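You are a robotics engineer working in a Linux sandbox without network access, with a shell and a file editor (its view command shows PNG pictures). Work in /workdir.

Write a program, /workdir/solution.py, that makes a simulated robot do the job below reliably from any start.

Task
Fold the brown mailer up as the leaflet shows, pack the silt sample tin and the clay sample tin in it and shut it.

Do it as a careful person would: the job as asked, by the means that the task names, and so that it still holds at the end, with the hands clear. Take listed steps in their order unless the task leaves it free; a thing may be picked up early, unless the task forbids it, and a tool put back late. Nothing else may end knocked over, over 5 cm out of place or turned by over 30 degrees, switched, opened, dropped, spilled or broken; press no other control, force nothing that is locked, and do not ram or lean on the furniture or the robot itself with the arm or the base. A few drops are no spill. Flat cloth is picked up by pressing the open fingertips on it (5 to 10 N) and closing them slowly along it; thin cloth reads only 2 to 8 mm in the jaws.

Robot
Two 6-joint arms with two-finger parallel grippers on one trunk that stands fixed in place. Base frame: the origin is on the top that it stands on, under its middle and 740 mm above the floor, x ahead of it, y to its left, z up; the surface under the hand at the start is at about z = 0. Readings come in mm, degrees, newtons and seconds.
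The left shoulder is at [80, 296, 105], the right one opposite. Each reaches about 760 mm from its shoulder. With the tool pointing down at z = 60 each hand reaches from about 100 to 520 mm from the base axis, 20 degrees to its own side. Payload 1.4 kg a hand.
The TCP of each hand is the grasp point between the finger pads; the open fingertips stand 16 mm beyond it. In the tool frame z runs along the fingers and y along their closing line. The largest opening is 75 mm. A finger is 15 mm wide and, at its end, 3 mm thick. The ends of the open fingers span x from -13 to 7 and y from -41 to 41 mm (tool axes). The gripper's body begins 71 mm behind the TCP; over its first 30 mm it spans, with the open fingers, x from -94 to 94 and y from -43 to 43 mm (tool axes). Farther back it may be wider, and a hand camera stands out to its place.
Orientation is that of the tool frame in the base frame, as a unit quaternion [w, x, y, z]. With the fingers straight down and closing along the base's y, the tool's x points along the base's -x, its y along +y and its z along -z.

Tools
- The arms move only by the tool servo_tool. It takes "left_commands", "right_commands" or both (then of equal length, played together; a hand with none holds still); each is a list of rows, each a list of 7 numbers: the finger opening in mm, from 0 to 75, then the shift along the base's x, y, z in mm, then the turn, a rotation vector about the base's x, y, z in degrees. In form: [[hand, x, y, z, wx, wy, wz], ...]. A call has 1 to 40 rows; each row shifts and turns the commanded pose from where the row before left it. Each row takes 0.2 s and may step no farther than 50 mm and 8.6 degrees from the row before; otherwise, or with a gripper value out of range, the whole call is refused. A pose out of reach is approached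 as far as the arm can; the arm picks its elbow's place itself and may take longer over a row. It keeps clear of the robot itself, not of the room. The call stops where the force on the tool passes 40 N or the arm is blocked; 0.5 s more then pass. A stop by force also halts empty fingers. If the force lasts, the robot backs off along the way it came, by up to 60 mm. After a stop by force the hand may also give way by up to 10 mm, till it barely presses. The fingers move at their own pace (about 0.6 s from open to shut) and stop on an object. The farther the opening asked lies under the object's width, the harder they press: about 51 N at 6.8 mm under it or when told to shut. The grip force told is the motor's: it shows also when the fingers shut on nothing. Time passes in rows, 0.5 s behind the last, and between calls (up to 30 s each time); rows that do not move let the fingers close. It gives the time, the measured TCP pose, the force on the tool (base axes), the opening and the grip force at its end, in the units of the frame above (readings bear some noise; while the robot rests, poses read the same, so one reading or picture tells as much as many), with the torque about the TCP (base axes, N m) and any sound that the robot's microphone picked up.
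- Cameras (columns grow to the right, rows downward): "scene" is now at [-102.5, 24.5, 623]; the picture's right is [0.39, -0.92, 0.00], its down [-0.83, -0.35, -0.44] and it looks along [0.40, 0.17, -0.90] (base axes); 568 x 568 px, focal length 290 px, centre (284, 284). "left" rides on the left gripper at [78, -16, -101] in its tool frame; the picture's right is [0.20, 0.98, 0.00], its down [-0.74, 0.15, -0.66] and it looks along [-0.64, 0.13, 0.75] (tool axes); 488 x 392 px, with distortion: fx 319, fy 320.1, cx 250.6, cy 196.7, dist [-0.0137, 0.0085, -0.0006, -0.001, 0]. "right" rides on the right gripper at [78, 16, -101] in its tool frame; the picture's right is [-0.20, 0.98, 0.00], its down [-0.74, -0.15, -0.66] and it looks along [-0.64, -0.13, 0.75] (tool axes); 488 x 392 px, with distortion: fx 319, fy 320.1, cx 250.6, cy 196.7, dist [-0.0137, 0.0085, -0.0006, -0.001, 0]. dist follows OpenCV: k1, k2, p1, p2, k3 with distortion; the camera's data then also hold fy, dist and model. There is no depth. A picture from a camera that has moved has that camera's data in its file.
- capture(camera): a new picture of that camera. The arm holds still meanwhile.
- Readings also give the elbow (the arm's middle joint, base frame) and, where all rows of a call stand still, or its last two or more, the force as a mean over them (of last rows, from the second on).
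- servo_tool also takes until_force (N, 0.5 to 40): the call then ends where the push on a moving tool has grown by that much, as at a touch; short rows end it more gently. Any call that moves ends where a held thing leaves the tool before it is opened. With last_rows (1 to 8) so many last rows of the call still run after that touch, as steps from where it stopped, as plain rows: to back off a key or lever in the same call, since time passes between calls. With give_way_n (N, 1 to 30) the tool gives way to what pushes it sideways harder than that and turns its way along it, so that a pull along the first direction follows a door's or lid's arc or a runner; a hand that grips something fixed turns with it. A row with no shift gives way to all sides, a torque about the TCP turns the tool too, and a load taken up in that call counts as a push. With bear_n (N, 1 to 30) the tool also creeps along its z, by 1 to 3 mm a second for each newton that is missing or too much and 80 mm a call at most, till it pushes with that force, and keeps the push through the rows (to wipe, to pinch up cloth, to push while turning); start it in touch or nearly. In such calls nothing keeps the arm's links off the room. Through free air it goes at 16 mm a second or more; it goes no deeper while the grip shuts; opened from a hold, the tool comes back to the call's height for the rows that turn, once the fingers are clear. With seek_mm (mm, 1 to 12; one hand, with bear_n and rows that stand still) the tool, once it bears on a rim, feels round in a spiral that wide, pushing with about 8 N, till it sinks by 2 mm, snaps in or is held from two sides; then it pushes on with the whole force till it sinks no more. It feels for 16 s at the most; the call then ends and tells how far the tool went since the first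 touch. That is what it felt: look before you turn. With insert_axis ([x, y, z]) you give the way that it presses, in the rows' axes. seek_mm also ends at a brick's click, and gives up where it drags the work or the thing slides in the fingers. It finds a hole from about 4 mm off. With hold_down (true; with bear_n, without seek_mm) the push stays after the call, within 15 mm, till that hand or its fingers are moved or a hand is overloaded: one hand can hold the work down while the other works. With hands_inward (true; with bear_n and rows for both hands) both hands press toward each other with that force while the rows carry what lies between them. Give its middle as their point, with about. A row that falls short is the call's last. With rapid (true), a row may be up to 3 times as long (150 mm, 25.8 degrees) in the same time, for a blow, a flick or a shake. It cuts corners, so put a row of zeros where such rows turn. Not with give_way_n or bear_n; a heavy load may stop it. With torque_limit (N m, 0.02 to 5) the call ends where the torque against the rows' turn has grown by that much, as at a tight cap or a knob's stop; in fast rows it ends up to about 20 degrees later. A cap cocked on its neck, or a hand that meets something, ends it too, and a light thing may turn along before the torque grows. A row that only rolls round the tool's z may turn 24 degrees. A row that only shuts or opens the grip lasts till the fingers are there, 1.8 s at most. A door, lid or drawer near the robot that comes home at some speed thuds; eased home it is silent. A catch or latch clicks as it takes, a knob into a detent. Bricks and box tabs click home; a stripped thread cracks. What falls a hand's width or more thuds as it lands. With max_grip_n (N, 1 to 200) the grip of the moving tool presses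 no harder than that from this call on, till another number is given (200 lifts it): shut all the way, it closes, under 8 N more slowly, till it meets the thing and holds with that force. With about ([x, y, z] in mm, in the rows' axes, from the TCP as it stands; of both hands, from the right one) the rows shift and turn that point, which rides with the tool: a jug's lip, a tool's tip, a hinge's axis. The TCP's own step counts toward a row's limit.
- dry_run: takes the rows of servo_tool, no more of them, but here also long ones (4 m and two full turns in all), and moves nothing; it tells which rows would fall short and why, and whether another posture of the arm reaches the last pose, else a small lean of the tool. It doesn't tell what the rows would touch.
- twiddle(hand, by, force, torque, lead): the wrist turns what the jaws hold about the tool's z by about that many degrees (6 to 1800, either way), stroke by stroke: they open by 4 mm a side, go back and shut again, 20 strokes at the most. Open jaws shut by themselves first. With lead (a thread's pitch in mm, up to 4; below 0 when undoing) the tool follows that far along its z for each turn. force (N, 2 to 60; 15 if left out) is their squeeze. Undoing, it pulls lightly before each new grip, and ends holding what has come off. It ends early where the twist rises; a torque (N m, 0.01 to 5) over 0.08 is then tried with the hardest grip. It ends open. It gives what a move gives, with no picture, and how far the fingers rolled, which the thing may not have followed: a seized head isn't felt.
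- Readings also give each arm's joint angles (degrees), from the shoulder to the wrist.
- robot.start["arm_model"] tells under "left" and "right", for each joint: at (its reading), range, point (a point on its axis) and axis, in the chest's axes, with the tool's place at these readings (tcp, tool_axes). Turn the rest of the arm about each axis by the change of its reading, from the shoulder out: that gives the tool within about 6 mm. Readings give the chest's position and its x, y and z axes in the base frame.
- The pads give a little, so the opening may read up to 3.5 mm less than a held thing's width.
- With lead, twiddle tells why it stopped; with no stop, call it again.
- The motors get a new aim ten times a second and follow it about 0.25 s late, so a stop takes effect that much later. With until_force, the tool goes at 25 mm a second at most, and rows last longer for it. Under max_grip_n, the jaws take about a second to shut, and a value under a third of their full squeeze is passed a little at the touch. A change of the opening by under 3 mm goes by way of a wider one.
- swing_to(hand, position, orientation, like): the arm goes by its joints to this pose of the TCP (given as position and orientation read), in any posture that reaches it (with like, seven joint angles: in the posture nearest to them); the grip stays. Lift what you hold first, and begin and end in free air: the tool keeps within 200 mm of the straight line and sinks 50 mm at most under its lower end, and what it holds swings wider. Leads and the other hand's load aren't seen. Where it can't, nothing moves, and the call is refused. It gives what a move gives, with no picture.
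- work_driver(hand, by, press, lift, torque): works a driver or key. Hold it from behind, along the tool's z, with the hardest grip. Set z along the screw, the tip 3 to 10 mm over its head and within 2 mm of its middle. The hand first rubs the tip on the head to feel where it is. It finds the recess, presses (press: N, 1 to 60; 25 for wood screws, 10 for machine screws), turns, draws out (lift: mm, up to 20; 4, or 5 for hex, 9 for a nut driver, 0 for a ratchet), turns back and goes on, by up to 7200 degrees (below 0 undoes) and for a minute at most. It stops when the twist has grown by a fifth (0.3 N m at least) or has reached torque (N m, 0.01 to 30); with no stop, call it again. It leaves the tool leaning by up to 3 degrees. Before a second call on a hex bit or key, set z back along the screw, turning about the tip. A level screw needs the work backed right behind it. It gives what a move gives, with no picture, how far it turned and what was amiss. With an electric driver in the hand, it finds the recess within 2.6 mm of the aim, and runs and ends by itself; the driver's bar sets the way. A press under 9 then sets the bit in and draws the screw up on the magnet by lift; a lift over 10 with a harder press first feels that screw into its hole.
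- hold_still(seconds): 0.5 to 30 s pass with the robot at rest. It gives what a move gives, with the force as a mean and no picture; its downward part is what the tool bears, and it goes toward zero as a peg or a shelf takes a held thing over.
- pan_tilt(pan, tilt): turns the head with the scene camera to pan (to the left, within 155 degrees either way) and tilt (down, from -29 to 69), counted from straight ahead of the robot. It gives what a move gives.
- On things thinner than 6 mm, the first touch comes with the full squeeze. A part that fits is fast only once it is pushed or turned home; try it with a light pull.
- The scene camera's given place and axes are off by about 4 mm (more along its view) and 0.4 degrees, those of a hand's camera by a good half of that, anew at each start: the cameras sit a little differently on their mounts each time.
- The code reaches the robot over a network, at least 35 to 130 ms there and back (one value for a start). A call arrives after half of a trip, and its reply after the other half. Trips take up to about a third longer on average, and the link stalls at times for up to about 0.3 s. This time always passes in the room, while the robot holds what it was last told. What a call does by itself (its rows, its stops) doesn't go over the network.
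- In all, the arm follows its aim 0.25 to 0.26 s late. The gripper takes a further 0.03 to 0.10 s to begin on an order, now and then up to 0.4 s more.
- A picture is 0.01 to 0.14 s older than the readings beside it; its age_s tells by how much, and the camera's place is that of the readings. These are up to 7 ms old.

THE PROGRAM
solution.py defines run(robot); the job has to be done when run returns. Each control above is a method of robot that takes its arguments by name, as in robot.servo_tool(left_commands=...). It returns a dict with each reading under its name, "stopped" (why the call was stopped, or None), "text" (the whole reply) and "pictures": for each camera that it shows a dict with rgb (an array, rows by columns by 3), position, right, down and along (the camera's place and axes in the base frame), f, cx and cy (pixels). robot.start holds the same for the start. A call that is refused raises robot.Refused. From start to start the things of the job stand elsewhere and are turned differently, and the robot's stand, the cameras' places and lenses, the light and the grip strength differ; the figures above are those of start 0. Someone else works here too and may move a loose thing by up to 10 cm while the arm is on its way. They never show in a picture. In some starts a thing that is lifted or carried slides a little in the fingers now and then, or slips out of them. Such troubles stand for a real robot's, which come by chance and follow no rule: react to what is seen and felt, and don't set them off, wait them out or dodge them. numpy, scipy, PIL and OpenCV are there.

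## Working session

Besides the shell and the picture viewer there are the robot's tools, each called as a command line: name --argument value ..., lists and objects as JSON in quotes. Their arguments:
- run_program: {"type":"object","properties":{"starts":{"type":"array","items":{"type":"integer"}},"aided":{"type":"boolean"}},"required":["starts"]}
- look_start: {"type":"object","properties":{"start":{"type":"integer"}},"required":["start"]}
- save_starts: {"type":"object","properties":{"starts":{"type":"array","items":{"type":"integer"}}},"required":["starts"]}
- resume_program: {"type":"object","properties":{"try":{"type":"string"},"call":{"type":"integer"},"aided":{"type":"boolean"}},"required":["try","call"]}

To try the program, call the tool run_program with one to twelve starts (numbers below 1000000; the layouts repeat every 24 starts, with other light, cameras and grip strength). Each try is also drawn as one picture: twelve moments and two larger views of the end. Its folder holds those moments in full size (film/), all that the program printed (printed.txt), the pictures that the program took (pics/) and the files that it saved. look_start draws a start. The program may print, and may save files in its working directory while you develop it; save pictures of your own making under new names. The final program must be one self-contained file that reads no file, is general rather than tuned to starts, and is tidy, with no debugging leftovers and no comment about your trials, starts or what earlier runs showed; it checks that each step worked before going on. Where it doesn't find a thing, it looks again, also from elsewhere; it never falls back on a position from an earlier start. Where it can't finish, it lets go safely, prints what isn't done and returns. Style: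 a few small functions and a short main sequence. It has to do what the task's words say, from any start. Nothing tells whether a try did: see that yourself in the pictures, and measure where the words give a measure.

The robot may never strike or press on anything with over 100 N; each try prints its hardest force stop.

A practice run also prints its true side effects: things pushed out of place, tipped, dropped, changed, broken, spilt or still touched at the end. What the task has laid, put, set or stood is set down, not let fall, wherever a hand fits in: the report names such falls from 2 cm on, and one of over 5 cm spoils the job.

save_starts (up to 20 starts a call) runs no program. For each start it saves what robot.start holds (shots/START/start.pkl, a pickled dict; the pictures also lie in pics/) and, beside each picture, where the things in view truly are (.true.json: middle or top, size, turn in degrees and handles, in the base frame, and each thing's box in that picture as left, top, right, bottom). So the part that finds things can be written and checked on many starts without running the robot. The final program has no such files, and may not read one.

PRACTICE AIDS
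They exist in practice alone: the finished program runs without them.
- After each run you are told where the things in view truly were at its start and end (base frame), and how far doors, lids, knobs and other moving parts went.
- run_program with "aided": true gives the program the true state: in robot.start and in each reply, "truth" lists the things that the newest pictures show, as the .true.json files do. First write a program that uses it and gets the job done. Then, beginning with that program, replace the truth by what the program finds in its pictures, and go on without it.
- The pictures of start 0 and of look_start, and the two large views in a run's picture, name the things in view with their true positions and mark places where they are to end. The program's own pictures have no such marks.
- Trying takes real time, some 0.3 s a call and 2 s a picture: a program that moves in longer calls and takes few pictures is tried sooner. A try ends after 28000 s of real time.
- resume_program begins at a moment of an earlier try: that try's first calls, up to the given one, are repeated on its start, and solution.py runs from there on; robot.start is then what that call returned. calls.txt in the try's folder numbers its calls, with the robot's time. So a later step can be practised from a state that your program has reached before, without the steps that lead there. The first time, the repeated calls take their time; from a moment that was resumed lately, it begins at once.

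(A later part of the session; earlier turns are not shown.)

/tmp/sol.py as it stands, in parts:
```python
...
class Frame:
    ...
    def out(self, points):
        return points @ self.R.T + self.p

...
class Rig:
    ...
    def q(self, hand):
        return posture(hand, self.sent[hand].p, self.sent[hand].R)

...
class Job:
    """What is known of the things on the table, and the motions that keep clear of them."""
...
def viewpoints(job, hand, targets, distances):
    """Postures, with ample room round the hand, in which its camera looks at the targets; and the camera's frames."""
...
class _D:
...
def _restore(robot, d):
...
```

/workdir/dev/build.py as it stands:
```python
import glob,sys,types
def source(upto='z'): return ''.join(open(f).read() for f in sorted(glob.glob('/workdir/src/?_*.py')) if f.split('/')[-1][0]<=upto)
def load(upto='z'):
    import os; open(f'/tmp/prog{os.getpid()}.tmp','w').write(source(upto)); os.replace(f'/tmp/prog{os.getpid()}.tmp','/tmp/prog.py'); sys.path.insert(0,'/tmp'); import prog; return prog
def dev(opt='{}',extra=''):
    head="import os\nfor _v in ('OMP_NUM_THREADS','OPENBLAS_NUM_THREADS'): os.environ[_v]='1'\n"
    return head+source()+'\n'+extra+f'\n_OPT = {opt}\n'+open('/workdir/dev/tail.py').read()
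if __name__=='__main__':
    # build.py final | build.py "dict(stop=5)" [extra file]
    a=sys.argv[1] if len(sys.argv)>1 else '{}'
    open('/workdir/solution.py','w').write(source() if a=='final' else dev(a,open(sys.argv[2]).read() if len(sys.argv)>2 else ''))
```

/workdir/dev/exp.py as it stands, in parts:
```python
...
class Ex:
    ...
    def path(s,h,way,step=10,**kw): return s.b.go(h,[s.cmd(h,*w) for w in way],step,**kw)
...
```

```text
truly, at the end (base frame, mm): brown mailer middle [218.0, -10.0, 2.0], turned -62.0 degrees; silt sample tin middle [51.0, -484.0, 12.0], turned -137.0 degrees; brown mailer inside top [222.0, -8.0, 3.0], turned -62.0 degrees; clay sample tin middle [212.0, 380.0, 12.0], turned 32.0 degrees; brown mailer left lid wing middle [229.0, 106.0, 109.0], turned to 0.2 degrees (shut 90.0, open 0.0); brown mailer right lid wing middle [322.0, -64.0, 109.0], turned to -5.5 degrees (shut 90.0, open 0.0); brown mailer tuck flap middle [281.0, 24.0, 184.0], turned to 0.0 degrees (shut 90.0, open 0.0); brown mailer right inner wall middle [302.0, -166.0, 3.0], turned to 1.0 degrees (shut 90.0, open 0.0); brown mailer right front ear middle [230.0, -124.0, 28.0], turned to 25.2 degrees (shut 90.0, open 0.0); brown mailer right wall top middle [288.0, -140.0, 2.0], turned to 1.0 degrees (shut 90.0, open 0.0); brown mailer lid middle [275.0, 20.0, 109.0], turned to 0.4 degrees (shut 90.0, open 0.0); brown mailer right outer wall middle [273.0, -112.0, 2.0], turned to 0.1 degrees (shut 90.0, open 0.0); brown mailer right back ear middle [287.0, -69.0, 30.0], turned to 92.0 degrees (shut 90.0, open 0.0); brown mailer left back ear middle [207.0, 80.0, 30.0], turned to 90.0 degrees (shut 90.0, open 0.0); brown mailer left inner wall middle [134.0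, 146.0, 3.0], turned to 1.0 degrees (shut 90.0, open 0.0); brown mailer back wall middle [268.0, 17.0, 29.0], turned to 84.4 degrees (shut 90.0, open 0.0)
truly, parts that move: brown mailer left front ear turns from 90 (shut) to 0 (open) degrees: -0 at the start, -62.3 to 153.2 on the way, 90.7 at the end; brown mailer front wall turns from 90 (shut) to 0 (open) degrees: 0 at the start, -0.2 to 155.9 on the way, 90.7 at the end; brown mailer right front ear turns from 90 (shut) to 0 (open) degrees: -0 at the start, -62.3 to 54.2 on the way, 25.2 at the end; brown mailer left outer wall turns from 90 (shut) to 0 (open) degrees: -0 at the start, -0.1 to 2 on the way, 0.5 at the end; brown mailer left wall top turns from 90 (shut) to 0 (open) degrees: 0 at the start, -0.9 to 1.1 on the way, 0.9 at the end; brown mailer left inner wall turns from 90 (shut) to 0 (open) degrees: 0 at the start, 0 to 1.2 on the way, 1 at the end; brown mailer right inner wall turns from 90 (shut) to 0 (open) degrees: 0 at the start, 0 to 1.8 on the way, 1 at the end; brown mailer right outer wall turns from 90 (shut) to 0 (open) degrees: -0 at the start, -0 to 11.4 on the way, 0.1 at the end
trouble 9 490 Trouble('the right back ear panel does not stay folded') ['fold_ears:1835', 'check:1671'] front=93 back=88 lfea=-34 lbea=-13 rfea=26 rbea=9 rwi=-5 @174,37,-89
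trouble 10 540 Trouble('stopped in row 2 (left hand): the arm was blocked (forearm on something outside); the commanded pose is now the ['fold_ears:1827', 'play_stroke:1675', 'approach:976'] front=90 back=72 lfea=-34 lbea=90 rfea=26 rbea=92 rwi=-5 @182,-24,-88
trouble 11 590 Trouble('stopped in row 10 (left hand): the arm was blocked (forearm on something outside); the commanded pose is now th ['lock_side:1873', 'roll_side_in:1854', 'take_hold:1772'] front=90 back=82 lfea=91 lbea=90 lwa=2 rfea=27 rbea=92 rwi=-5 @224,-1,-62
trouble 11 611 Trouble('an arm fell short') ['lock_side:1873', 'roll_side_in:1857', 'stroke:983'] front=91 back=82 lfea=91 lbea=90 rfea=27 rbea=92 rwi=-5 @222,-4,-62
trouble 11 645 Trouble('the right side wall is not heard to lock') ['lock_side:1873', 'roll_side_in:1866'] front=91 back=82 lfea=91 lbea=90 rfea=27 rbea=92 rwi=-6 @221,-7,-62
trouble 11 677 Trouble('the right side wall is not heard to lock') ['lock_side:1873', 'roll_side_in:1866'] front=91 back=84 lfea=91 lbea=90 rfea=25 rbea=92 rwi=-6 @218,-10,-62
FAILED 11 Trouble(Trouble('the right side wall is not heard to lock')) ['persist:1976'] front=91 back=84 lfea=91 lbea=90 rfea=25 rbea=92 rwi=-6 @218,-10,-62

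start 91: the program ran to its end; ended at 611 s after 368 calls; force stops 0; side effects: none; picture: runs/087_start91/film.png
truly, at the start (base frame, mm): brown mailer middle [146.0, 71.0, 2.0], turned 103.0 degrees; silt sample tin middle [2.0, -144.0, 12.0], turned -56.0 degrees; brown mailer inside top [142.0, 70.0, 3.0], turned 103.0 degrees; clay sample tin middle [217.0, 324.0, 12.0], turned -33.0 degrees; brown mailer right front ear middle [200.0, 194.0, 2.0], turned to -0.0 degrees (shut 90.0, open 0.0); brown mailer front wall middle [225.0, 89.0, 2.0], turned to 0.0 degrees (shut 90.0, open 0.0); brown mailer left inner wall middle [184.0, -102.0, 2.0], turned to 0.0 degrees (shut 90.0, open 0.0); brown mailer right inner wall middle [107.0, 244.0, 2.0], turned to 0.0 degrees (shut 90.0, open 0.0); brown mailer right wall top middle [114.0, 214.0, 2.0], turned to 0.0 degrees (shut 90.0, open 0.0); brown mailer right outer wall middle [120.0, 184.0, 2.0], turned to -0.0 degrees (shut 90.0, open 0.0); brown mailer left wall top middle [178.0, -72.0, 2.0], turned to 0.0 degrees (shut 90.0, open 0.0); brown mailer left front ear middle [248.0, -17.0, 2.0], turned to -0.0 degrees (shut 90.0, open 0.0); brown mailer left outer wall middle [171.0, -42.0, 2.0], turned to -0.0 degrees (shut 90.0, open 0.0); brown mailer right back ear middle [44.0, 159.0, 2.0], turned to 0.0 degrees (shut 90.0, open 0.0); brown mailer left back ear middle [91.0, -53.0, 2.0], turned to 0.0 degrees (shut 90.0, open 0.0); brown mailer back wall middle [66.0, 53.0, 2.0], turned to -0.0 degrees (shut 90.0, open 0.0)
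truly, at the end (base frame, mm): brown mailer middle [175.0, -70.0, 2.0], turned 176.0 degrees; silt sample tin middle [205.0, -377.0, 12.0], turned 8.0 degrees; brown mailer inside top [175.0, -74.0, 3.0], turned 176.0 degrees; clay sample tin middle [139.0, 398.0, 12.0], turned 42.0 degrees; brown mailer left lid wing middle [262.0, -238.0, 2.0], turned to 0.1 degrees (shut 90.0, open 0.0); brown mailer left back ear middle [278.0, -157.0, 2.0], turned to 0.2 degrees (shut 90.0, open 0.0); brown mailer lid middle [165.0, -231.0, 2.0], turned to 0.1 degrees (shut 90.0, open 0.0); brown mailer tuck flap middle [160.0, -307.0, 2.0], turned to -0.2 degrees (shut 90.0, open 0.0); brown mailer left wall top middle [322.0, -79.0, 2.0], turned to -0.1 degrees (shut 90.0, open 0.0); brown mailer left inner wall middle [352.0, -81.0, 2.0], turned to 0.0 degrees (shut 90.0, open 0.0); brown mailer left outer wall middle [291.0, -77.0, 2.0], turned to -0.0 degrees (shut 90.0, open 0.0); brown mailer back wall middle [170.0, -151.0, 2.0], turned to 0.0 degrees (shut 90.0, open 0.0); brown mailer left front ear middle [288.0, 3.0, 2.0], turned to 0.1 degrees (shut 90.0, open 0.0); brown mailer right lid wing middle [68.0, -226.0, 2.0], turned to 0.0 degrees (shut 90.0, open 0.0); brown mailer front wall middle [180.0, 11.0, 2.0], turned to -0.1 degrees (shut 90.0, open 0.0); brown mailer right back ear middle [62.0, -143.0, 2.0], turned to 0.1 degrees (shut 90.0, open 0.0)
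truly, parts that move: brown mailer right front ear turns from 90 (shut) to 0 (open) degrees: -0 at the start, -0 to 0.1 on the way, 0.1 at the end; brown mailer front wall turns from 90 (shut) to 0 (open) degrees: 0 at the start, -0.3 to 0 on the way, -0.1 at the end; brown mailer left inner wall turns from 90 (shut) to 0 (open) degrees: 0 at the start, 0 to 0.2 on the way, 0 at the end; brown mailer right inner wall turns from 90 (shut) to 0 (open) degrees: 0 at the start, 0 to 0.1 on the way, 0 at the end; brown mailer right wall top turns from 90 (shut) to 0 (open) degrees: 0 at the start, -0.1 to 0.1 on the way, 0.1 at the end; brown mailer right outer wall turns from 90 (shut) to 0 (open) degrees: -0 at the start, -0 to -0 on the way, 0 at the end; brown mailer left wall top turns from 90 (shut) to 0 (open) degrees: 0 at the start, -0.2 to 0 on the way, -0.1 at the end; brown mailer left front ear turns from 90 (shut) to 0 (open) degrees: -0 at the start, -0 to 0.1 on the way, 0.1 at the end
trouble 4 360 Trouble('no way is found to slide the blank into place') ['lay_blank:1423']  @175,-70,176
trouble 4 364 Trouble('no way is found to slide the blank into place') ['lay_blank:1423']  @175,-70,176
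trouble 4 365 Trouble('no way is found to slide the blank into place') ['lay_blank:1423']  @175,-70,176
trouble 4 366 Trouble('no way is found to slide the blank into place') ['lay_blank:1423']  @175,-70,176
FAILED 4 Trouble(Trouble('no way is found to slide the blank into place')) ['persist:1976']  @175,-70,176

start 76: the program ran to its end; ended at 1295 s after 686 calls; force stops 0; side effects: none; picture: runs/087_start76/film.png
truly, at the start (base frame, mm): brown mailer middle [158.0, 119.0, 2.0], turned 103.0 degrees; silt sample tin middle [8.0, -101.0, 12.0], turned -104.0 degrees; brown mailer inside top [154.0, 119.0, 3.0], turned 103.0 degrees; clay sample tin middle [16.0, 486.0, 12.0], turned 4.0 degrees; brown mailer right front ear middle [212.0, 243.0, 2.0], turned to -0.0 degrees (shut 90.0, open 0.0); brown mailer front wall middle [237.0, 138.0, 2.0], turned to 0.0 degrees (shut 90.0, open 0.0); brown mailer right outer wall middle [132.0, 232.0, 2.0], turned to -0.0 degrees (shut 90.0, open 0.0); brown mailer right wall top middle [125.0, 262.0, 2.0], turned to 0.0 degrees (shut 90.0, open 0.0); brown mailer right inner wall middle [118.0, 292.0, 2.0], turned to 0.0 degrees (shut 90.0, open 0.0); brown mailer left front ear middle [261.0, 32.0, 2.0], turned to -0.0 degrees (shut 90.0, open 0.0); brown mailer left inner wall middle [198.0, -53.0, 2.0], turned to 0.0 degrees (shut 90.0, open 0.0); brown mailer left wall top middle [191.0, -24.0, 2.0], turned to 0.0 degrees (shut 90.0, open 0.0); brown mailer right back ear middle [56.0, 207.0, 2.0], turned to 0.0 degrees (shut 90.0, open 0.0); brown mailer left outer wall middle [184.0, 6.0, 2.0], turned to -0.0 degrees (shut 90.0, open 0.0); brown mailer back wall middle [79.0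, 101.0, 2.0], turned to -0.0 degrees (shut 90.0, open 0.0); brown mailer left back ear middle [105.0, -4.0, 2.0], turned to 0.0 degrees (shut 90.0, open 0.0)
truly, at the end (base frame, mm): clay sample tin middle [216.0, -71.0, 15.0], turned -139.0 degrees; brown mailer right wall top middle [212.0, -129.0, 57.0], turned to 81.2 degrees (shut 90.0, open 0.0); brown mailer right inner wall middle [212.0, -125.0, 31.0], turned to 98.0 degrees (shut 90.0, open 0.0); brown mailer lid middle [218.0, -44.0, 56.0], turned to 89.3 degrees (shut 90.0, open 0.0); brown mailer left wall top middle [223.0, 41.0, 57.0], turned to 81.9 degrees (shut 90.0, open 0.0); brown mailer left inner wall middle [222.0, 37.0, 30.0], turned to 97.2 degrees (shut 90.0, open 0.0); brown mailer front wall middle [163.0, -41.0, 29.0], turned to 89.0 degrees (shut 90.0, open 0.0)
truly, parts that move: brown mailer right front ear turns from 90 (shut) to 0 (open) degrees: -0 at the start, -70.3 to 142 on the way, 89.5 at the end; brown mailer front wall turns from 90 (shut) to 0 (open) degrees: 0 at the start, -0.2 to 158.4 on the way, 89 at the end; brown mailer right outer wall turns from 90 (shut) to 0 (open) degrees: -0 at the start, -0 to 90.5 on the way, 89.6 at the end; brown mailer right wall top turns from 90 (shut) to 0 (open) degrees: 0 at the start, 0 to 81.2 on the way, 81.2 at the end; brown mailer right inner wall turns from 90 (shut) to 0 (open) degrees: 0 at the start, 0 to 110 on the way, 98 at the end; brown mailer left front ear turns from 90 (shut) to 0 (open) degrees: -0 at the start, -39.7 to 148.3 on the way, 89.5 at the end; brown mailer left inner wall turns from 90 (shut) to 0 (open) degrees: 0 at the start, 0 to 108.3 on the way, 97.2 at the end; brown mailer left wall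 top turns from 90 (shut) to 0 (open) degrees: 0 at the start, -1 to 89 on the way, 81.9 at the end
ALL OK 1295.3 front=89 back=91 lid=89 flap=90 lfea=90 lbea=89 lwi=96 lwa=90 lri=82 lli=97 rfea=90 rbea=90 rwi=96 rwa=90 rri=81 rli=98 @217,-44,-94

start 92: the program ran to its end; ended at 1195 s after 622 calls; force stops 0; side effects: none; picture: runs/087_start92/film.png
truly, at the start (base frame, mm): brown mailer middle [140.0, 89.0, 2.0], turned -111.0 degrees; silt sample tin middle [301.0, 538.0, 12.0], turned 54.0 degrees; brown mailer inside top [144.0, 87.0, 3.0], turned -111.0 degrees; clay sample tin middle [114.0, -144.0, 12.0], turned -12.0 degrees; brown mailer right lid wing middle [257.0, -59.0, 2.0], turned to 0.0 degrees (shut 90.0, open 0.0); brown mailer tuck flap middle [362.0, 5.0, 2.0], turned to -0.0 degrees (shut 90.0, open 0.0); brown mailer left inner wall middle [203.0, 254.0, 2.0], turned to 0.0 degrees (shut 90.0, open 0.0); brown mailer left wall top middle [192.0, 226.0, 2.0], turned to 0.0 degrees (shut 90.0, open 0.0); brown mailer right back ear middle [176.0, -41.0, 2.0], turned to 0.0 degrees (shut 90.0, open 0.0); brown mailer left front ear middle [103.0, 219.0, 2.0], turned to -0.0 degrees (shut 90.0, open 0.0); brown mailer lid middle [291.0, 32.0, 2.0], turned to -0.0 degrees (shut 90.0, open 0.0); brown mailer left outer wall middle [181.0, 197.0, 2.0], turned to -0.0 degrees (shut 90.0, open 0.0); mailer leaflet middle [514.0, 83.0, 133.0], turned -84.0 degrees; brown mailer right inner wall middle [77.0, -77.0, 2.0], turned to 0.0 degrees (shut 90.0, open 0.0); brown mailer right wall top middle [88.0, -49.0, 2.0], turned to 0.0 degrees (shut 90.0, open 0.0); brown mailer back wall middle [216.0, 60.0, 2.0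], turned to -0.0 degrees (shut 90.0, open 0.0)
truly, at the end (base frame, mm): silt sample tin middle [208.0, -64.0, 15.0], turned 28.0 degrees; brown mailer right wall top middle [205.0, -126.0, 57.0], turned to 80.0 degrees (shut 90.0, open 0.0); brown mailer right outer wall middle [205.0, -129.0, 29.0], turned to 89.6 degrees (shut 90.0, open 0.0); brown mailer right inner wall middle [206.0, -122.0, 31.0], turned to 99.1 degrees (shut 90.0, open 0.0); brown mailer left wall top middle [223.0, 44.0, 57.0], turned to 81.4 degrees (shut 90.0, open 0.0); brown mailer lid middle [214.0, -41.0, 58.0], turned to 87.3 degrees (shut 90.0, open 0.0); brown mailer left outer wall middle [223.0, 47.0, 29.0], turned to 89.6 degrees (shut 90.0, open 0.0); mailer leaflet middle [514.0, 83.0, 133.0], turned -84.0 degrees; brown mailer left inner wall middle [223.0, 40.0, 31.0], turned to 97.8 degrees (shut 90.0, open 0.0); brown mailer tuck flap middle [163.0, -36.0, 35.0], turned to 92.2 degrees (shut 90.0, open 0.0); brown mailer front wall middle [160.0, -35.0, 29.0], turned to 89.0 degrees (shut 90.0, open 0.0)
truly, parts that move: brown mailer right lid wing turns from 90 (shut) to 0 (open) degrees: 0 at the start, -35.1 to 162.6 on the way, 96.6 at the end; brown mailer tuck flap turns from 90 (shut) to 0 (open) degrees: -0 at the start, -0.8 to 140.1 on the way, 92.2 at the end; brown mailer left inner wall turns from 90 (shut) to 0 (open) degrees: 0 at the start, 0 to 110.3 on the way, 97.8 at the end; brown mailer left wall top turns from 90 (shut) to 0 (open) degrees: 0 at the start, -0.8 to 89.8 on the way, 81.4 at the end; brown mailer right back ear turns from 90 (shut) to 0 (open) degrees: 0 at the start, -51.8 to 150.3 on the way, 89.5 at the end; brown mailer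 left front ear turns from 90 (shut) to 0 (open) degrees: -0 at the start, -53.3 to 156.5 on the way, 89.5 at the end; brown mailer lid turns from 90 (shut) to 0 (open) degrees: -0 at the start, -3.3 to 90.7 on the way, 87.3 at the end; brown mailer left outer wall turns from 90 (shut) to 0 (open) degrees: -0 at the start, -0 to 90.5 on the way, 89.6 at the end
trouble 6 242 Trouble('the back panel does not stay folded') ['lift_lid:1720', 'check:1671'] back=16 rwi=25 @95,3,-92
ALL OK 1194.5 front=89 back=91 lid=87 flap=92 lfea=90 lbea=90 lwi=93 lwa=90 lri=81 lli=98 rfea=90 rbea=90 rwi=97 rwa=90 rri=80 rli=99 @214,-41,-96
```

```bash
cd /workdir/runs; cut -c1-210 087_start73/trace.txt | grep -v calibrate | head -50; echo; grep " push " 087_start73/trace.txt | cut -c1-110 | awk '{printf "%s | ", $0; if (NR%2==0) print ""}'; tail -5 087_start73/trace.txt | cut -c1-200
```

```text
0 == 0 finding the blank
0   leaflet (array([-262.9,  337. ,    0. ]), 93) true [None, None, None]
0   tins [109. 568.   0.] [ 186. -169.    0.] true [[187.0, -176.0, 12.0], [101.0, 555.0, 12.0]] note_tins<survey<persist
8 == done 0 clock 8 cpu 2  @149,128,117
8 == 1 learning the arms
9   look 0.76 err [10.3  7.  -0.7]   learn_errors<persist
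34   look 0.78 err [10.2  7.1 -0.7]   learn_errors<persist
35   look 0.77 err [10.1  7.  -0.7]   learn_errors<persist
60   look 0.77 err [10.3  7.1 -0.7]   learn_errors<persist
61   look 0.96 err [ 3.1  2.8 -0.2]   refit<learn_errors<persist
68   land l [-0.7 -0.6  0.5]
78   land r [-0.2 -0.7  1.1]
82   look 0.96 err [ 1.4  1.9 -0.2]   refit<learn_errors<persist
82 == done 1 clock 80 cpu 17  @149,128,117
82 == 2 moving the tins aside
83   tins [ 183. -172.    0.] true [[187.0, -176.0, 12.0], [101.0, 555.0, 12.0]] note_tins<search_tins<clear_ta
86   tins [ 181. -174.    0.] true [[187.0, -176.0, 12.0], [101.0, 555.0, 12.0]] note_tins<pick_up<move_aside<c
89  pick_up right [ 183. -172.    6.] True 45.3
97   tins [ 219. -368.    0.] true [[223.0, -374.0, 12.0], [101.0, 555.0, 12.0]] note_tins<search_tins<clear_ta
97 == done 2 clock 107 cpu 1  @149,128,117
97 == 3 moving the leaflet aside
97 == done 3 clock 107 cpu 0  @149,128,117
97 == 4 laying the blank ready
100   look 0.95 err [ 1.3  2.1 -0.2]   push_blank<lay_blank<persist
105   land l [0.2 0.1 1.7]
108   look 0.97 err [ 1.1  2.  -0.4]   push_blank<lay_blank<persist
108  push True 318 [-178.    62.3] len 114 turn 24  @169,165,142
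111   look 0.98 err [ 1.6  1.7 -0.4]   push_blank<lay_blank<persist
117   land l [ 0.6  0.7 -0.5]
120   look 1.00 err [ 0.9  3.4 -0.3]   push_blank<lay_blank<persist
120  push True 207 [  30.  -121.5] len 144 turn 13  @74,56,151
125   look 0.98 err [ 0.7  3.2 -0.4]   push_blank<lay_blank<persist
129   land r [-0.5 -0.1  2.5]
132   look 0.98 err [ 1.1  3.4 -1. ]   push_blank<lay_blank<persist
132  push True 413 [-30. 275.] len 89 turn 13  @108,113,161
137   look 0.98 err [ 1.2  3.2 -1. ]   push_blank<lay_blank<persist
142   land l [-1.  -1.   1.4]
145   look 0.98 err [ 1.6  2.7 -0.1]   push_blank<lay_blank<persist
145  push True 314 [-178.    62.3] len 30 turn 6  @110,127,166
148   look 0.98 err [ 2.1  2.6 -0.1]   push_blank<lay_blank<persist
154   land l [ 0.1 -1.2 -0.7]
157   look 0.97 err [ 2.1  3.2 -1.2]   push_blank<lay_blank<persist
157  push True 111 [178.  -62.3] len 143 turn 28  @92,74,-166
162   look 0.98 err [ 1.8  2.9 -1.1]   push_blank<lay_blank<persist
166   land r [-0.6 -0.   2.4]
169   look 0.98 err [ 1.8  2.8 -0.1]   push_blank<lay_blank<persist
169  push True 150 [133. 169.] len 113 turn 23  @135,82,-147
172   look 0.96 err [ 1.5  2.6 -0.2]   push_blank<lay_blank<persist
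177   land r [-0.2  0.4  0.7]
180   look 0.97 err [ 2.1  2.1 -0.6]   push_blank<lay_blank<persist

108  push True 318 [-178.    62.3] len 114 turn 24  @169,165,142 | 120  push True 207 [  30.  -121.5] len 144 turn 13  @74,56,151 | 
132  push True 413 [-30. 275.] len 89 turn 13  @108,113,161 | 145  push True 314 [-178.    62.3] len 30 turn 6  @110,127,166 | 
157  push True 111 [178.  -62.3] len 143 turn 28  @92,74,-166 | 169  push True 150 [133. 169.] len 113 turn 23  @135,82,-147 | 
180  push True 166 [133. 169.] len 114 turn 21  @169,133,-126 | 193  push True 263 [-215.  -24.] len 144 turn 16  @93,9,-118 | 
204  push True 298 [-215.   24.] len 30 turn 2  @73,-18,-118 | 217  push True 150 [133. 169.] len 113 turn 23  @80,21,-95 | 
230  push True 402 [-133.  169.] len 30 turn -6  @78,1,-100 | 245  push True 405 [-133.  169.] len 89 turn -18  @65,-23,-115 | 
255  push True 158 [133. 169.] len 113 turn 23  @71,20,-92 | 266  push True 139 [160. -63.] len 45 turn 9  @96,17,-83 | 
279  push True 395 [-133.  169.] len 45 turn -9  @102,-16,-88 | 290  push True 166 [133. 169.] len 114 turn 21  @76,25,-66 | 
302  push True 407 [-133.  169.] len 142 turn -29  @124,-59,-80 | 318  push True 316 [-178.    62.3] len 65 turn 13  @107,-76,-67 | 
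328  push True 54 [215.  24.] len 115 turn 3  @72,32,-67 | 341  push True 216 [  68.  -121.5] len 10 turn 2  @80,35,-65 | 
353  push True 407 [-133.  169.] len 142 turn -29  @123,-43,-82 | 364  push True 275 [-215.    0.] len 45 turn 6  @135,-87,-76 | 
377  push True 53 [215.  24.] len 90 turn 2  @122,2,-76 | 388  push True 92 [178.   62.3] len 65 turn -13  @103,10,-87 | 
401  push True 386 [-133.  169.] len 30 turn -6  @101,-13,-91 | 412  push True 166 [133. 169.] len 114 turn 21  @76,31,-69 | 
423  push True 406 [-133.  169.] len 113 turn -23  @81,-9,-89 | 435  push True 375 [-160.  -63.] len 143 turn -29  @168,5,-110 | 
446  push True 93 [178.   62.3] len 90 turn -19  @137,29,-128 | 446  push False 99 [178.  -62.3] len 45 turn 9  @137,29,-128 | 
458  push True 246 [-215.  -24.] len 113 turn 20  @69,-30,-115 | 471  push True 158 [133. 169.] len 113 turn 23  @77,7,-91 | 
482  push True 138 [160. -63.] len 30 turn 6  @94,4,-85 | 495  push True 402 [-133.  169.] len 30 turn -6  @97,-18,-89 | 
509  push True 165 [133. 169.] len 89 turn 17  @85,18,-70 | 522  push True 407 [-133.  169.] len 142 turn -29  @126,-69,-85 | 
537  push True 316 [-178.    62.3] len 65 turn 13  @108,-85,-72 | 548  push True 55 [215.  24.] len 145 turn 4  @87,53,-71 | 
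561  push True 399 [-133.  169.] len 143 turn -28  @109,-33,-88 | 572  push True 293 [-215.   24.] len 89 turn 13  @116,-103,-81 | 
587  push True 323 [-178.    62.3] len 45 turn 9  @105,-113,-73 | 598  push True 55 [215.  24.] len 145 turn 4  @92,33,-75 | 
611  push True 397 [-133.  169.] len 89 turn -18  @107,-24,-86 | 622  push True 380 [-160.  -63.] len 64 turn -13  @151,-8,-92 | 
633  push True 334 [-178.    62.3] len 114 turn 24  @116,-38,-69 | 645  push True 29 [215.  -0.] len 90 turn -4  @94,44,-71 | 
658  push True 398 [-133.  169.] len 113 turn -23  @120,-28,-83 | 670  push True 65 [215.  24.] len 18 turn -3  @118,-14,-85 | 
681  push True 75 [178.   62.3] len 45 turn -9  @105,-7,-91 | 691  push True 89 [178.   62.3] len 18 turn -4  @103,-6,-93 | 
704  push True 320 [-178.    62.3] len 10 turn 2  @103,-6,-93 | 717  push True 88 [178.   62.3] len 10 turn -2  @103,-6,-93 | 
730  push True 320 [-178.    62.3] len 10 turn 2  @102,-6,-92 | 732 == 5 learning the arms there
733   look 0.99 err [ 0.3  3.  -0.5]   learn_errors<persist
758   look 0.99 err [ 0.3  3.1 -0.5]   learn_errors<persist
759   look 0.99 err [ 0.3  3.1 -0.5]   learn_errors<persist
760 FAILED IndexError('index -1 is out of bounds for axis 0 with size 0') ['persist:1972', '_logged:2121', 'learn_errors:1121', 'spread_views:1078', 'percentile:4292', '_quantile_unchecked:4569', '_ur
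```

```bash
cd /workdir/dev; cat view.py | head -40; cat > st.py <<'E'
import sys,pickle,types,os,glob; sys.path.insert(0,'/workdir/dev'); os.environ['OMP_NUM_THREADS']=os.environ['OPENBLAS_NUM_THREADS']='1'
import build, numpy as np
def module():
    M=types.ModuleType('sol'); sys.modules['sol']=M; src=build.dev('{}'); open('/tmp/sol.py','w').write(src); exec(compile(src,'/tmp/sol.py','exec'),M.__dict__); return M
S=module()
def job(run,k):
    d=pickle.load(open(glob.glob(f'/workdir/runs/{run}*/states.pkl')[0],'rb'))[k]; j=S._restore(None,d); S._D.job=j; return j
def log(run): return pickle.load(open(glob.glob(f'/workdir/runs/{run}*/log.pkl')[0],'rb'))
E
python3 - <<'E'
from st import *
for run,k in (('087_start73',5),('087_start77',1),('087_start93',1),('087_start94',1)):
  j=job(run,k); print(run,j.tins,j.span,j.leaflet.p,[j.rig.q(h) for h in S.SIDE])
  for h in S.SIDE:
    t=j.mailer.frame.out(j.random.uniform((-70,-30,0),(70,140,0),(2500,3))); 
    G=[]; f=S.Job.gaps
    def g(*a,**k): r=f(*a,**k); G.append(r[1]); return r
    S.Job.gaps=g; q,_=S.viewpoints(j,h,t,(200,330)); S.Job.gaps=f
    m=(G[0]-S.ROOM_IN_TRANSIT).min(1)-[16,15,35,35,25,25,10]; print(h,len(m),len(q),(m>0).sum(0), m.max(0) if len(m) else '')
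E
```

```text
from off import *
from PIL import Image
import os
def load(run):
    d=glob.glob(f'/workdir/runs/{run}*')[0]; L=pickle.load(open(d+'/log.pkl','rb'))
    caps=[e for e in L if e['name']=='capture']; fs=[f for f in sorted(glob.glob(d+'/pics/*.png'),key=lambda f:int(os.path.basename(f).split('_')[0])) if '/000_' not in f]
    fs=fs[len(fs)-len(caps):] if len(fs)>=len(caps) else fs
    for e,f in zip(caps,fs): e['file']=f
    return {e['n']:e for e in L}
def rig_of(e):
    r=object.__new__(Rig); r.reading=e['state']; r.errors=e['errors']; r.sent={h:Frame(*f) for h,f in e['sent'].items()}; r.gap={h:r.opening(h) for h in SIDE}; return r
def pic_of(e):
    (cam,c),=e['cams'].items(); data=dict(c,rgb=np.array(Image.open(e['file']).convert('RGB')))
    return rig_of(e).picture(cam,e['leaflet'] and Frame(*e['leaflet']),data)[0]
def job_of(e):
    j=object.__new__(Job); j.rig=rig_of(e); j.span=dict.fromkeys(SIDE,505); j.mailer=Mailer(e['mailer']); j.leaflet=e['leaflet'] and Frame(*e['leaflet']); j.tins=list(e['tins'].values() if isinstance(e['tins'],dict) else e['tins']); j.picture=lambda c:pic_of(e); j.random=np.random.default_rng(0); return j
def crop(im,pic,m,r=110):
    c=pic.project(m.frame.out(vec(0,30,40))).astype(int); c=np.clip(c,r,np.array(im.shape[1::-1])-r); return im[c[1]-r:c[1]+r,c[0]-r:c[0]+r]
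if __name__=='__main__':
    L=load(sys.argv[1]); ims=[]; plain='-p' in sys.argv
    for n in [int(a) for a in sys.argv[2:] if a[0]!='-']:
        e=L[n]; pic=pic_of(e); m=Mailer((L.get(n+1) or e)['mailer'])
        im=np.array(Image.open(e['file']).convert('RGB')) if plain else draw(pic,match_edges(pic,m,2),m)
        ims.append(cv2.resize(crop(im,pic,m),None,fx=2,fy=2,interpolation=cv2.INTER_CUBIC) if 'scene' in e['cams'] else im)
    sheet(ims,min(3,len(ims)))
087_start73 [array([ 219., -368.,    0.]), array([109., 568.,   0.])] {'left': array([836. , 671.1]), 'right': array([505., 535.])} [-167.  342.    0.] [array([ 12., -15.,  95.,  72.,  90.,  -0.]), array([ 12., -15.,  95.,  72.,  90.,  -0.])]
left 375 51 [ 55 375 320 312 375 374 375] [  2.7 321.2  88.   58.4 241.9 208.5 394.5]
right 512 0 [  1 512 438 424 512 512 502] [  1.  355.4  77.3  53.9 143.  413.  197.3]
087_start77 [array([40., 81.,  0.])] {'left': array([505., 535.]), 'right': array([505., 535.])} [ 469. -156.    0.] [array([ 12., -15.,  95.,  72.,  90.,  -0.]), array([ 12., -15.,  95.,  72.,  90.,  -0.])]
left 23 0 [ 0  1 15 13 23 22 23] [-14.    0.1  57.5  48.3 127.7 218.1 204.5]
right 448 59 [254 448 324 311 448 447 153] [  8.4 513.8  74.4  62.  346.  321.4 167.6]
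087_start93 [array([130., -87.,   0.]), array([ 415., -580.,    0.])] {'left': array([505., 535.]), 'right': array([ 860. , 1345.7])} [ 445. -123.    0.] [array([ 12., -15.,  95.,  72.,  90.,  -0.]), array([ 12., -15.,  95.,  72.,  90.,  -0.])]
left 34 0 [ 0  3 20 18 34 33 34] [-10.3  20.   58.   50.2 154.6 130.7 200.3]
right 430 242 [314 430 323 314 421 415 430] [  9.2 502.8  99.3  62.  170.2 285.4 530.5]
087_start94 [array([135., -72.,   0.]), array([ 587., -495.,    0.])] {'left': array([505., 535.]), 'right': array([ 690. , 1530.3])} [ 421. -135.    0.] [array([ 12., -15.,  95.,  72.,  90.,  -0.]), array([ 12., -15.,  95.,  72.,  90.,  -0.])]
left 40 0 [ 0  7 24 22 40 37 40] [ -9.5  67.   96.3  55.9 148.3 187.4 203. ]
right 404 146 [196 404 271 261 390 399 404] [  8.2 519.3  64.   62.  204.2 297.2 380.2]
```

```bash
cd /workdir; ls . dev | tr '\n' ' '; grep -l -i "drag" -r --include=*.py --include=*.md --include=printed.txt . | head -20; for d in runs/083_* runs/087_*; do echo -n "$d $(( ${d##*start} % 24 )): $(grep -c ' push True' $d/trace.txt) / $(grep -c ' push False' $d/trace.txt);  "; done
```

```text
.: dev pics runs shots solution.py src start0  dev: __pycache__ at.py body.py build.py cal.py cam.py card.py coll.pkl coll.py design.py e1.py ed.py errfit.py exp.py flat.py hist.py jumps.py kin.py lands.pkl lay24.py leaf24.pkl lib.py mock.py mock2.py mont.py off.py probe_extra.py pushfit.py pushsim.py s1.py s10.py s11.py s12.py s13.py s14.py s2.py s3.py s4.py s5.py s6.py s7.py s8.py s9.py scan.py short.py st.py states.py t1.py t2.py t3.py t4.py t5.py t6.py t7.py t8.py t9.py tail.py th18.pkl tinset.py topc.py topmap.py view.py ./dev/exp.py
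./runs/026_start18/solution.py
./runs/025_start18/solution.py
./runs/027_start18/solution.py
runs/083_start48 0: 3 / 0;  runs/083_start49 1: 9 / 0;  runs/083_start50 2: 5 / 0;  runs/083_start55 7: 4 / 0;  runs/083_start58 10: 3 / 0;  runs/083_start63 15: 6 / 0;  runs/083_start64 16: 0 / 0;  runs/083_start65 17: 3 / 0;  runs/087_start72 0: 4 / 0;  runs/087_start73 1: 52 / 1;  runs/087_start74 2: 10 / 0;  runs/087_start76 4: 10 / 0;  runs/087_start77 5: 0 / 0;  runs/087_start79 7: 3 / 0;  runs/087_start85 13: 9 / 2;  runs/087_start88 16: 10 / 0;  runs/087_start91 19: 19 / 1;  runs/087_start92 20: 2 / 0;  runs/087_start93 21: 0 / 0;  runs/087_start94 22: 0 / 0;  
```

```bash
cd /workdir; grep -n -i "drag" -B2 -A22 dev/exp.py | head -70; for r in 025 026 027; do echo "-- $r"; cut -c1-220 runs/${r}_start18/printed.txt | head -14; done
```

```text
83-    for h in pts: x.b.mem['bias'+h]=0
84-    x.b.play({h:x.b.jline(h,*x.cmd(h,[*p,z],R,0)) for h,(p,R) in pts.items()})
85:def drag(x,goal,pts,N=5):
86-    hover(x,pts); zs=land(x,pts,3); F=[0,0,-N]
87-    Rg=x.R.T@rot(Z,goal[2]); og=x.R.T@(np.array([*goal[:2],0])-x.o); S={h:x.tip(h) for h in pts}
88-    G={h:og+Rg@[*S[h][:2],zs[h]] for h in pts}; C=dict(G); a=rv(Rg)[2]
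89-    x.both({h:[(og*t+rot(Z,a*t)@[*S[h][:2],zs[h]],pts[h][1],0,F) for t in np.linspace(0,1,6)] for h in pts},step=6)
90-    for k in range(2):
91-        for h in pts: x.show(h); e=G[h]-x.tip(h); e[2]=0; C[h]=C[h]+e*.9*(not mock(x))
92-        x.both({h:[(C[h],pts[h][1],0,F)] for h in pts},step=4)
93-    x.both({h:[(G[h],pts[h][1]),(G[h]+[0,0,4],pts[h][1]),(G[h]+[0,0,50],pts[h][1])] for h in pts}); x.b.snap('scene'); x.sync(goal); x.b.angles()
94-def pin2(x,h,p,R,N=14,z=3):
95-    zz=land(x,{h:(p,R)},z)[h]; x.path(h,[([*p,zz],R,0,R[:,2]*N)]); x.show(h,'pin')
96-def choose(x,paths,leans=(0,12),fixed=None):
97-    """paths {h:[points in mailer frame]} -> {h:R} with the widest margins"""
98-    import coll
99-    C={}
100-    for h,P in paths.items():
101-        C[h]=[]
102-        for lean in leans:
103-            for az in (range(0,360,45) if lean else [0]):
104-                for roll in range(0,360,30):
105-                    R=aim(az,lean,roll); Q=[ik(h,*read_for(h,x.o+x.R@np.array(p,float)-x.R@R@TIP,x.R@R,x.th[h])) for p in P]; m=min(a[1] for a in Q)
106-                    if m<4: continue
107-                    g=min(coll.gaps({h:q})[h] for q,_ in Q)
--
116-            if s>best[0]: best=(s,a[1],b[1])
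117-    print('choose',best); return {'left':aim(*best[1]),'right':aim(*best[2])}
118:def drag2(x,goal,pts,N=5):
119-    Rg=x.R.T@rot(Z,goal[2]); og=x.R.T@(np.array([*goal[:2],0])-x.o)
120:    O=choose(x,{h:[[*p,3],og+Rg@[*p,3]] for h,p in pts.items()}); drag(x,goal,{h:(p,O[h]) for h,p in pts.items()},N)
121-def ray(az,lean,roll):
122-    """like aim, but the lean is that of the line from the wrist to the tip"""
123-    return aim(az,lean,roll)@rot(Y,-14)
124-def choose2(x,cands):
125-    """cands {h:[(cost,tag,[(p,R)..])]} -> best pair"""
126-    import coll
127-    C={}
128-    for h,L in cands.items():
129-        C[h]=[]
130-        for cost,tag,way in L:
131-            Q=[ik(h,*read_for(h,x.o+x.R@np.array(p,float)-x.R@R@TIP,x.R@R,x.th[h])) for p,R in way]; m=min(a[1] for a in Q)
132-            if m<4: continue
133-            g=min(coll.gaps({h:q})[h] for q,_ in Q)
134-            if g>6: C[h].append((min(g,m*3,25)-cost,tag,np.array([coll.spheres(h,q,coll.SF) for q,_ in Q]),way))
135-    r=coll.SF[:,3]; best=(-99,)
136-    if len(C)==1:
137-        (h,c),=C.items(); a=max(c,key=lambda a:a[0]); print(a[:2]); return {h:a[3]}
138-    for a in sorted(C['left'],key=lambda a:-a[0]):
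139-        for b in sorted(C['right'],key=lambda a:-a[0]):
140-            if min(a[0],b[0])<=best[0]: break
141-            s=min(a[0],b[0],(np.linalg.norm(a[2][:,:,None]-b[2][:,None],axis=3)-r[:,None]-r).min())
142-            if s>best[0]: best=(s,a,b)
143-    print('choose',best[0],best[1][1],best[2][1]); return {'left':best[1][3],'right':best[2][3]}
144:def drag3(x,goal,pts,deep=7,lean=22):
145-    Rg=x.R.T@rot(Z,goal[2]); og=x.R.T@(np.array([*goal[:2],0])-x.o); G={h:og+Rg@[*p,3] for h,p in pts.items()}; a=rv(Rg)[2]
146-    m={h:unit(G[h]-[*p,3]) for h,p in pts.items()}; az={h:np.degrees(np.arctan2(v[1],v[0])) for h,v in m.items()}
147-    W=choose2(x,{h:[(abs(da)*.2,(da,roll),[(w,ray(az[h]+da,lean,roll)) for w in ([*p,0],G[h],[*p,30],G[h]+[0,0,30])]) for da in (0,-30,30) for roll in range(0,360,30)] for h,p in pts.items()})
148-    O={h:W[h][0][1] for h in pts}; hover(x,{h:(p,O[h]) for h,p in pts.items()},30)
149-    x.both({h:[([*p,10],O[h]),([*p,3-deep],O[h])] for h,p in pts.items()},8)
150-    for h in pts: x.show(h)
151-    x.both({h:[(og*t+rot(Z,a*t)@[*p,3-deep]+m[h]*min(1,t*5)*8,O[h]) for t in np.linspace(0,1,6)] for h,p in pts.items()},step=6)
152-    for h in pts: x.show(h); print(G[h])
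153-    x.both({h:[(G[h]+[0,0,4],O[h]),(G[h]+[0,0,30],O[h])] for h in pts}); x.b.snap('scene'); x.sync(goal); x.b.angles()
154:def drag4(x,goal,pts,N=8,lean=10,step=5,ahead=20):
155-    Rg=x.R.T@rot(Z,goal[2]); og=x.R.T@(np.array([*goal[:2],0])-x.o); G={h:og+Rg@[*p,3] for h,p in pts.items()}; a=rv(Rg)[2]
156-    m={h:unit(G[h]-[*p,3]) for h,p in pts.items()}; az={h:np.degrees(np.arctan2(v[1],v[0])) for h,v in m.items()}
157-    W=choose2(x,{h:[(abs(da)*.2,(da,roll),[(w,ray(az[h]+da,lean,roll)) for w in ([*p,0],G[h],[*p,45],G[h]+[0,0,45])]) for da in (0,-30,30) for roll in range(0,360,30)] for h,p in pts.items()})
158-    O={h:W[h][0][1] for h in pts}
159-    x.b.play({h:x.b.jline(h,*x.cmd(h,[*p,45],O[h],0)) for h,p in pts.items()})
-- 025
choose (25.0, (0, 0, 60), (0, 0, 30))
4 land 2.3 l [-125.9   10.1    1.4] F [  2.5   3.5 -15. ]  bw=0 @149,2,2 -61 t0
4 land 5.0 r [125.3  19.6   4. ] F [  3.4   3.2 -16.7]  bw=0 @149,2,2 -61 t0
5  l [-97.9  26.5   1.8] F [  7.1   5.4 -17.6]  bw=0 @155,-19,2 -72 t0
5  r [150.7 -80.5   4.4] F [ 0.5 -1.7 -1.8]  bw=0 @155,-19,2 -72 t0
6  l [-84.6  31.6   2. ] F [  9.    4.1 -15.9]  bw=0 @162,-29,2 -74 t0
6  r [158.1 -89.4   4.1] F [-0.1 -0.6 -1.8]  bw=0 @162,-29,2 -74 t0
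   @161,-30,2 -74 t0
   ! 10 None ["left hand out of reach, approached as far as the arm can: row 15 (row 15: the arm would meet the robot's body; short by 3.0 mm and 6.0 degrees)"]
Traceback (most recent call last):
-- 026
choose 13.148639927879891 (30, 60) (-30, 120)
3  l [-127.5   10.8    2.2] F [ -4.4  -5.5 -19.2]  bw=0 @149,2,2 -61 t0
3  r [125.8  18.9   1.3] F [  1.4  11.5 -24.5]  bw=0 @149,2,2 -61 t0
4  l [-80.   21.9   4.5] F [ 3.3  1.9 -4.9]  bw=0 @141,-24,2 -74 t0
[-68.2  27.5   3. ]
4  r [148.8 -79.2   2.8] F [ 1.4 -3.6 -2.4]  bw=0 @141,-24,2 -74 t0
[155.3 -84.9   3. ]
  lwt=1 @141,-27,2 -75 t0
10 land -0.3 l [-118.9  -11.6   -0.6] F [ 1.5 -0.2 -4.3]  bw=0 @143,-33,2 -74 t0
11 pin l [-117.5   -8.7    1.2] F [-2.4  3.8  0.7]  bw=0 @144,-33,2 -74 t0
Traceback (most recent call last):
-- 027
choose 25.0 (0, 60) (0, 90)
2.1999999999999993
4  l [-126.     9.9    3.3] F [ 1.7  0.4 13.8]  bw=0 @149,2,2 -61 t0
[ 1.  -1.3  8.9]
4  r [124.5  19.5   5.5] F [ 0.1 -1.   4.3]  bw=0 @149,2,2 -61 t0
[-1.2 -1.7 11.1]
7.799999999999999
5  l [-108.5   25.4    3.3] F [20.6 16.6 40.4]  bw=0 @143,-8,2 -72 t0
[-85.7  37.2   3. ] [-5.1  0.2 13.9]
5  r [125.5 -56.3   2.1] F [  7.4 -46.1  83.7]  bw=0 @143,-8,2 -72 t0
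[137.8 -75.2   3. ] [5.1 2.3 8. ]
slip left [7.  3.1 0. ]
slip right [  1.8 -42.1  -3.4]
   @141,-14,2 -74 t0
```

```bash
cd /workdir/runs; for s in 91 88 74; do echo "-- $s"; grep " push " 087_start$s/trace.txt | cut -c1-110 | awk '{printf "%s | ", $0; if (NR%2==0) print ""}'; done; grep -E "tins|leaflet" 087_start91/trace.txt | cut -c1-150
```

```text
-- 91
141  push True 319 [-178.    62.3] len 143 turn 30  @205,126,129 | 154  push True 238 [  68.  -121.5] len 115 turn 13  @128,54,137 | 
154  push False 222 [  68.  -121.5] len 113 turn 21  @128,54,137 | 165  push True 229 [  68.  -121.5] len 89 turn 14  @87,6,151 | 
178  push True 335 [-178.    62.3] len 144 turn 30  @69,61,179 | 190  push True 157 [133. 169.] len 89 turn 18  @106,74,-165 | 
204  push True 218 [  68.  -121.5] len 30 turn 5  @109,58,-162 | 214  push True 411 [-30. 275.] len 45 turn 7  @95,89,-157 | 
225  push True 151 [133. 169.] len 142 turn 29  @164,119,-137 | 236  push True 165 [133. 169.] len 89 turn 17  @204,173,-124 | 
249  push True 95 [178.   62.3] len 143 turn -30  @190,226,-155 | 261  push True 462 [ -68.  -121.5] len 115 turn -13  @220,121,-167 | 
274  push True 190 [ 30. 275.] len 114 turn -17  @213,198,-176 | 287  push True 447 [ -30.  -121.5] len 144 turn -13  @222,52,174 | 
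298  push True 199 [  30.  -121.5] len 143 turn 21  @171,-77,-179 | 310  push True 64 [215.  24.] len 10 turn -1  @188,-76,179 | 
322  push True 49 [215.  24.] len 18 turn 0  @216,-79,179 | 333  push True 431 [-30. 275.] len 145 turn -3  @201,64,180 | 
346  push True 438 [ -30.  -121.5] len 115 turn -1  @175,-59,175 | 360  push True 216 [  68.  -121.5] len 10 turn 2  @175,-70,176 | 
-- 88
110  push True 395 [-133.  169.] len 45 turn -9  @112,82,-104 | 121  push True 394 [-133.  169.] len 30 turn -6  @104,69,-111 | 
132  push True 309 [-215.   24.] len 90 turn -2  @85,-24,-111 | 145  push True 149 [133. 169.] len 89 turn 18  @88,6,-93 | 
157  push True 149 [133. 169.] len 89 turn 18  @86,35,-74 | 170  push True 407 [-133.  169.] len 142 turn -29  @118,-50,-92 | 
182  push True 359 [-178.   -62.3] len 143 turn -29  @177,-35,-116 | 197  push True 485 [ -0. 275.] len 89 turn 9  @116,7,-111 | 
210  push True 283 [-215.    0.] len 45 turn 2  @103,-35,-109 | 223  push True 165 [133. 169.] len 89 turn 17  @100,1,-90 | 
-- 74
122  push True 167 [133. 169.] len 143 turn 27  @129,-81,-74 | 133  push True 69 [215.  24.] len 89 turn -13  @99,-3,-85 | 
144  push True 65 [215.  24.] len 18 turn -3  @99,10,-86 | 157  push True 394 [-133.  169.] len 30 turn -6  @102,-14,-91 | 
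170  push True 166 [133. 169.] len 114 turn 21  @85,31,-68 | 182  push True 406 [-133.  169.] len 113 turn -23  @91,-11,-93 | 
196  push True 406 [-133.  169.] len 113 turn -23  @76,-45,-113 | 207  push True 151 [133. 169.] len 142 turn 29  @107,18,-89 | 
221  push True 386 [-133.  169.] len 30 turn -6  @105,-7,-94 | 234  push True 161 [133. 169.] len 18 turn 3  @103,2,-91 | 
0   leaflet None true [None, None, None]
0   tins [  -2. -147.    0.] [215. 323.   0.] true [[2.0, -144.0, 12.0], [217.0, 324.0, 12.0]] note_tins<survey<persist
8   leaflet None true [None, None, None]
11   leaflet None true [None, None, None]
14   leaflet None true [None, None, None]
17   leaflet (array([-267.8,   19.9,    0. ]), 107) true [None, None, None]
93 == 2 moving the tins aside
94   tins [   6. -143.    0.] [221. 326.   0.] true [[2.0, -144.0, 12.0], [217.0, 324.0, 12.0]] note_tins<search_tins<clear_ta
97   tins true [[-74.0, -150.0, 12.0], [217.0, 324.0, 12.0]] note_tins<pick_up<move_aside<c
98   tins [221. 326.   0.] true [[-74.0, -150.0, 12.0], [217.0, 324.0, 12.0]] note_tins<search_tins<pick_up<
100    ! travel<search_tins<pick_up<move_aside<clear_table<persist ['hardest press of base, trunk or arm so far: 126 N']
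101   tins [ -67. -147.    0.] true [[-74.0, -150.0, 12.0], [217.0, 324.0, 12.0]] note_tins<search_tins<pick_up<
102   tins [221. 326.   0.] true [[-74.0, -150.0, 12.0], [217.0, 324.0, 12.0]] note_tins<search_tins<clear_ta
105   tins [ -69. -147.    0.] true [[-74.0, -150.0, 12.0], [217.0, 324.0, 12.0]] note_tins<pick_up<move_aside<c
116   tins [221. 326.   0.] [ 209. -374.    0.] true [[205.0, -377.0, 12.0], [217.0, 324.0, 12.0]] note_tins<search_tins<clear_ta
119   tins [219. 327.   0.] true [[205.0, -377.0, 12.0], [217.0, 324.0, 12.0]] note_tins<pick_up<move_aside<c
130   tins [ 209. -374.    0.] true [[205.0, -377.0, 12.0], [139.0, 398.0, 12.0]] note_tins<search_tins<clear_ta
130 == 3 moving the leaflet aside
```

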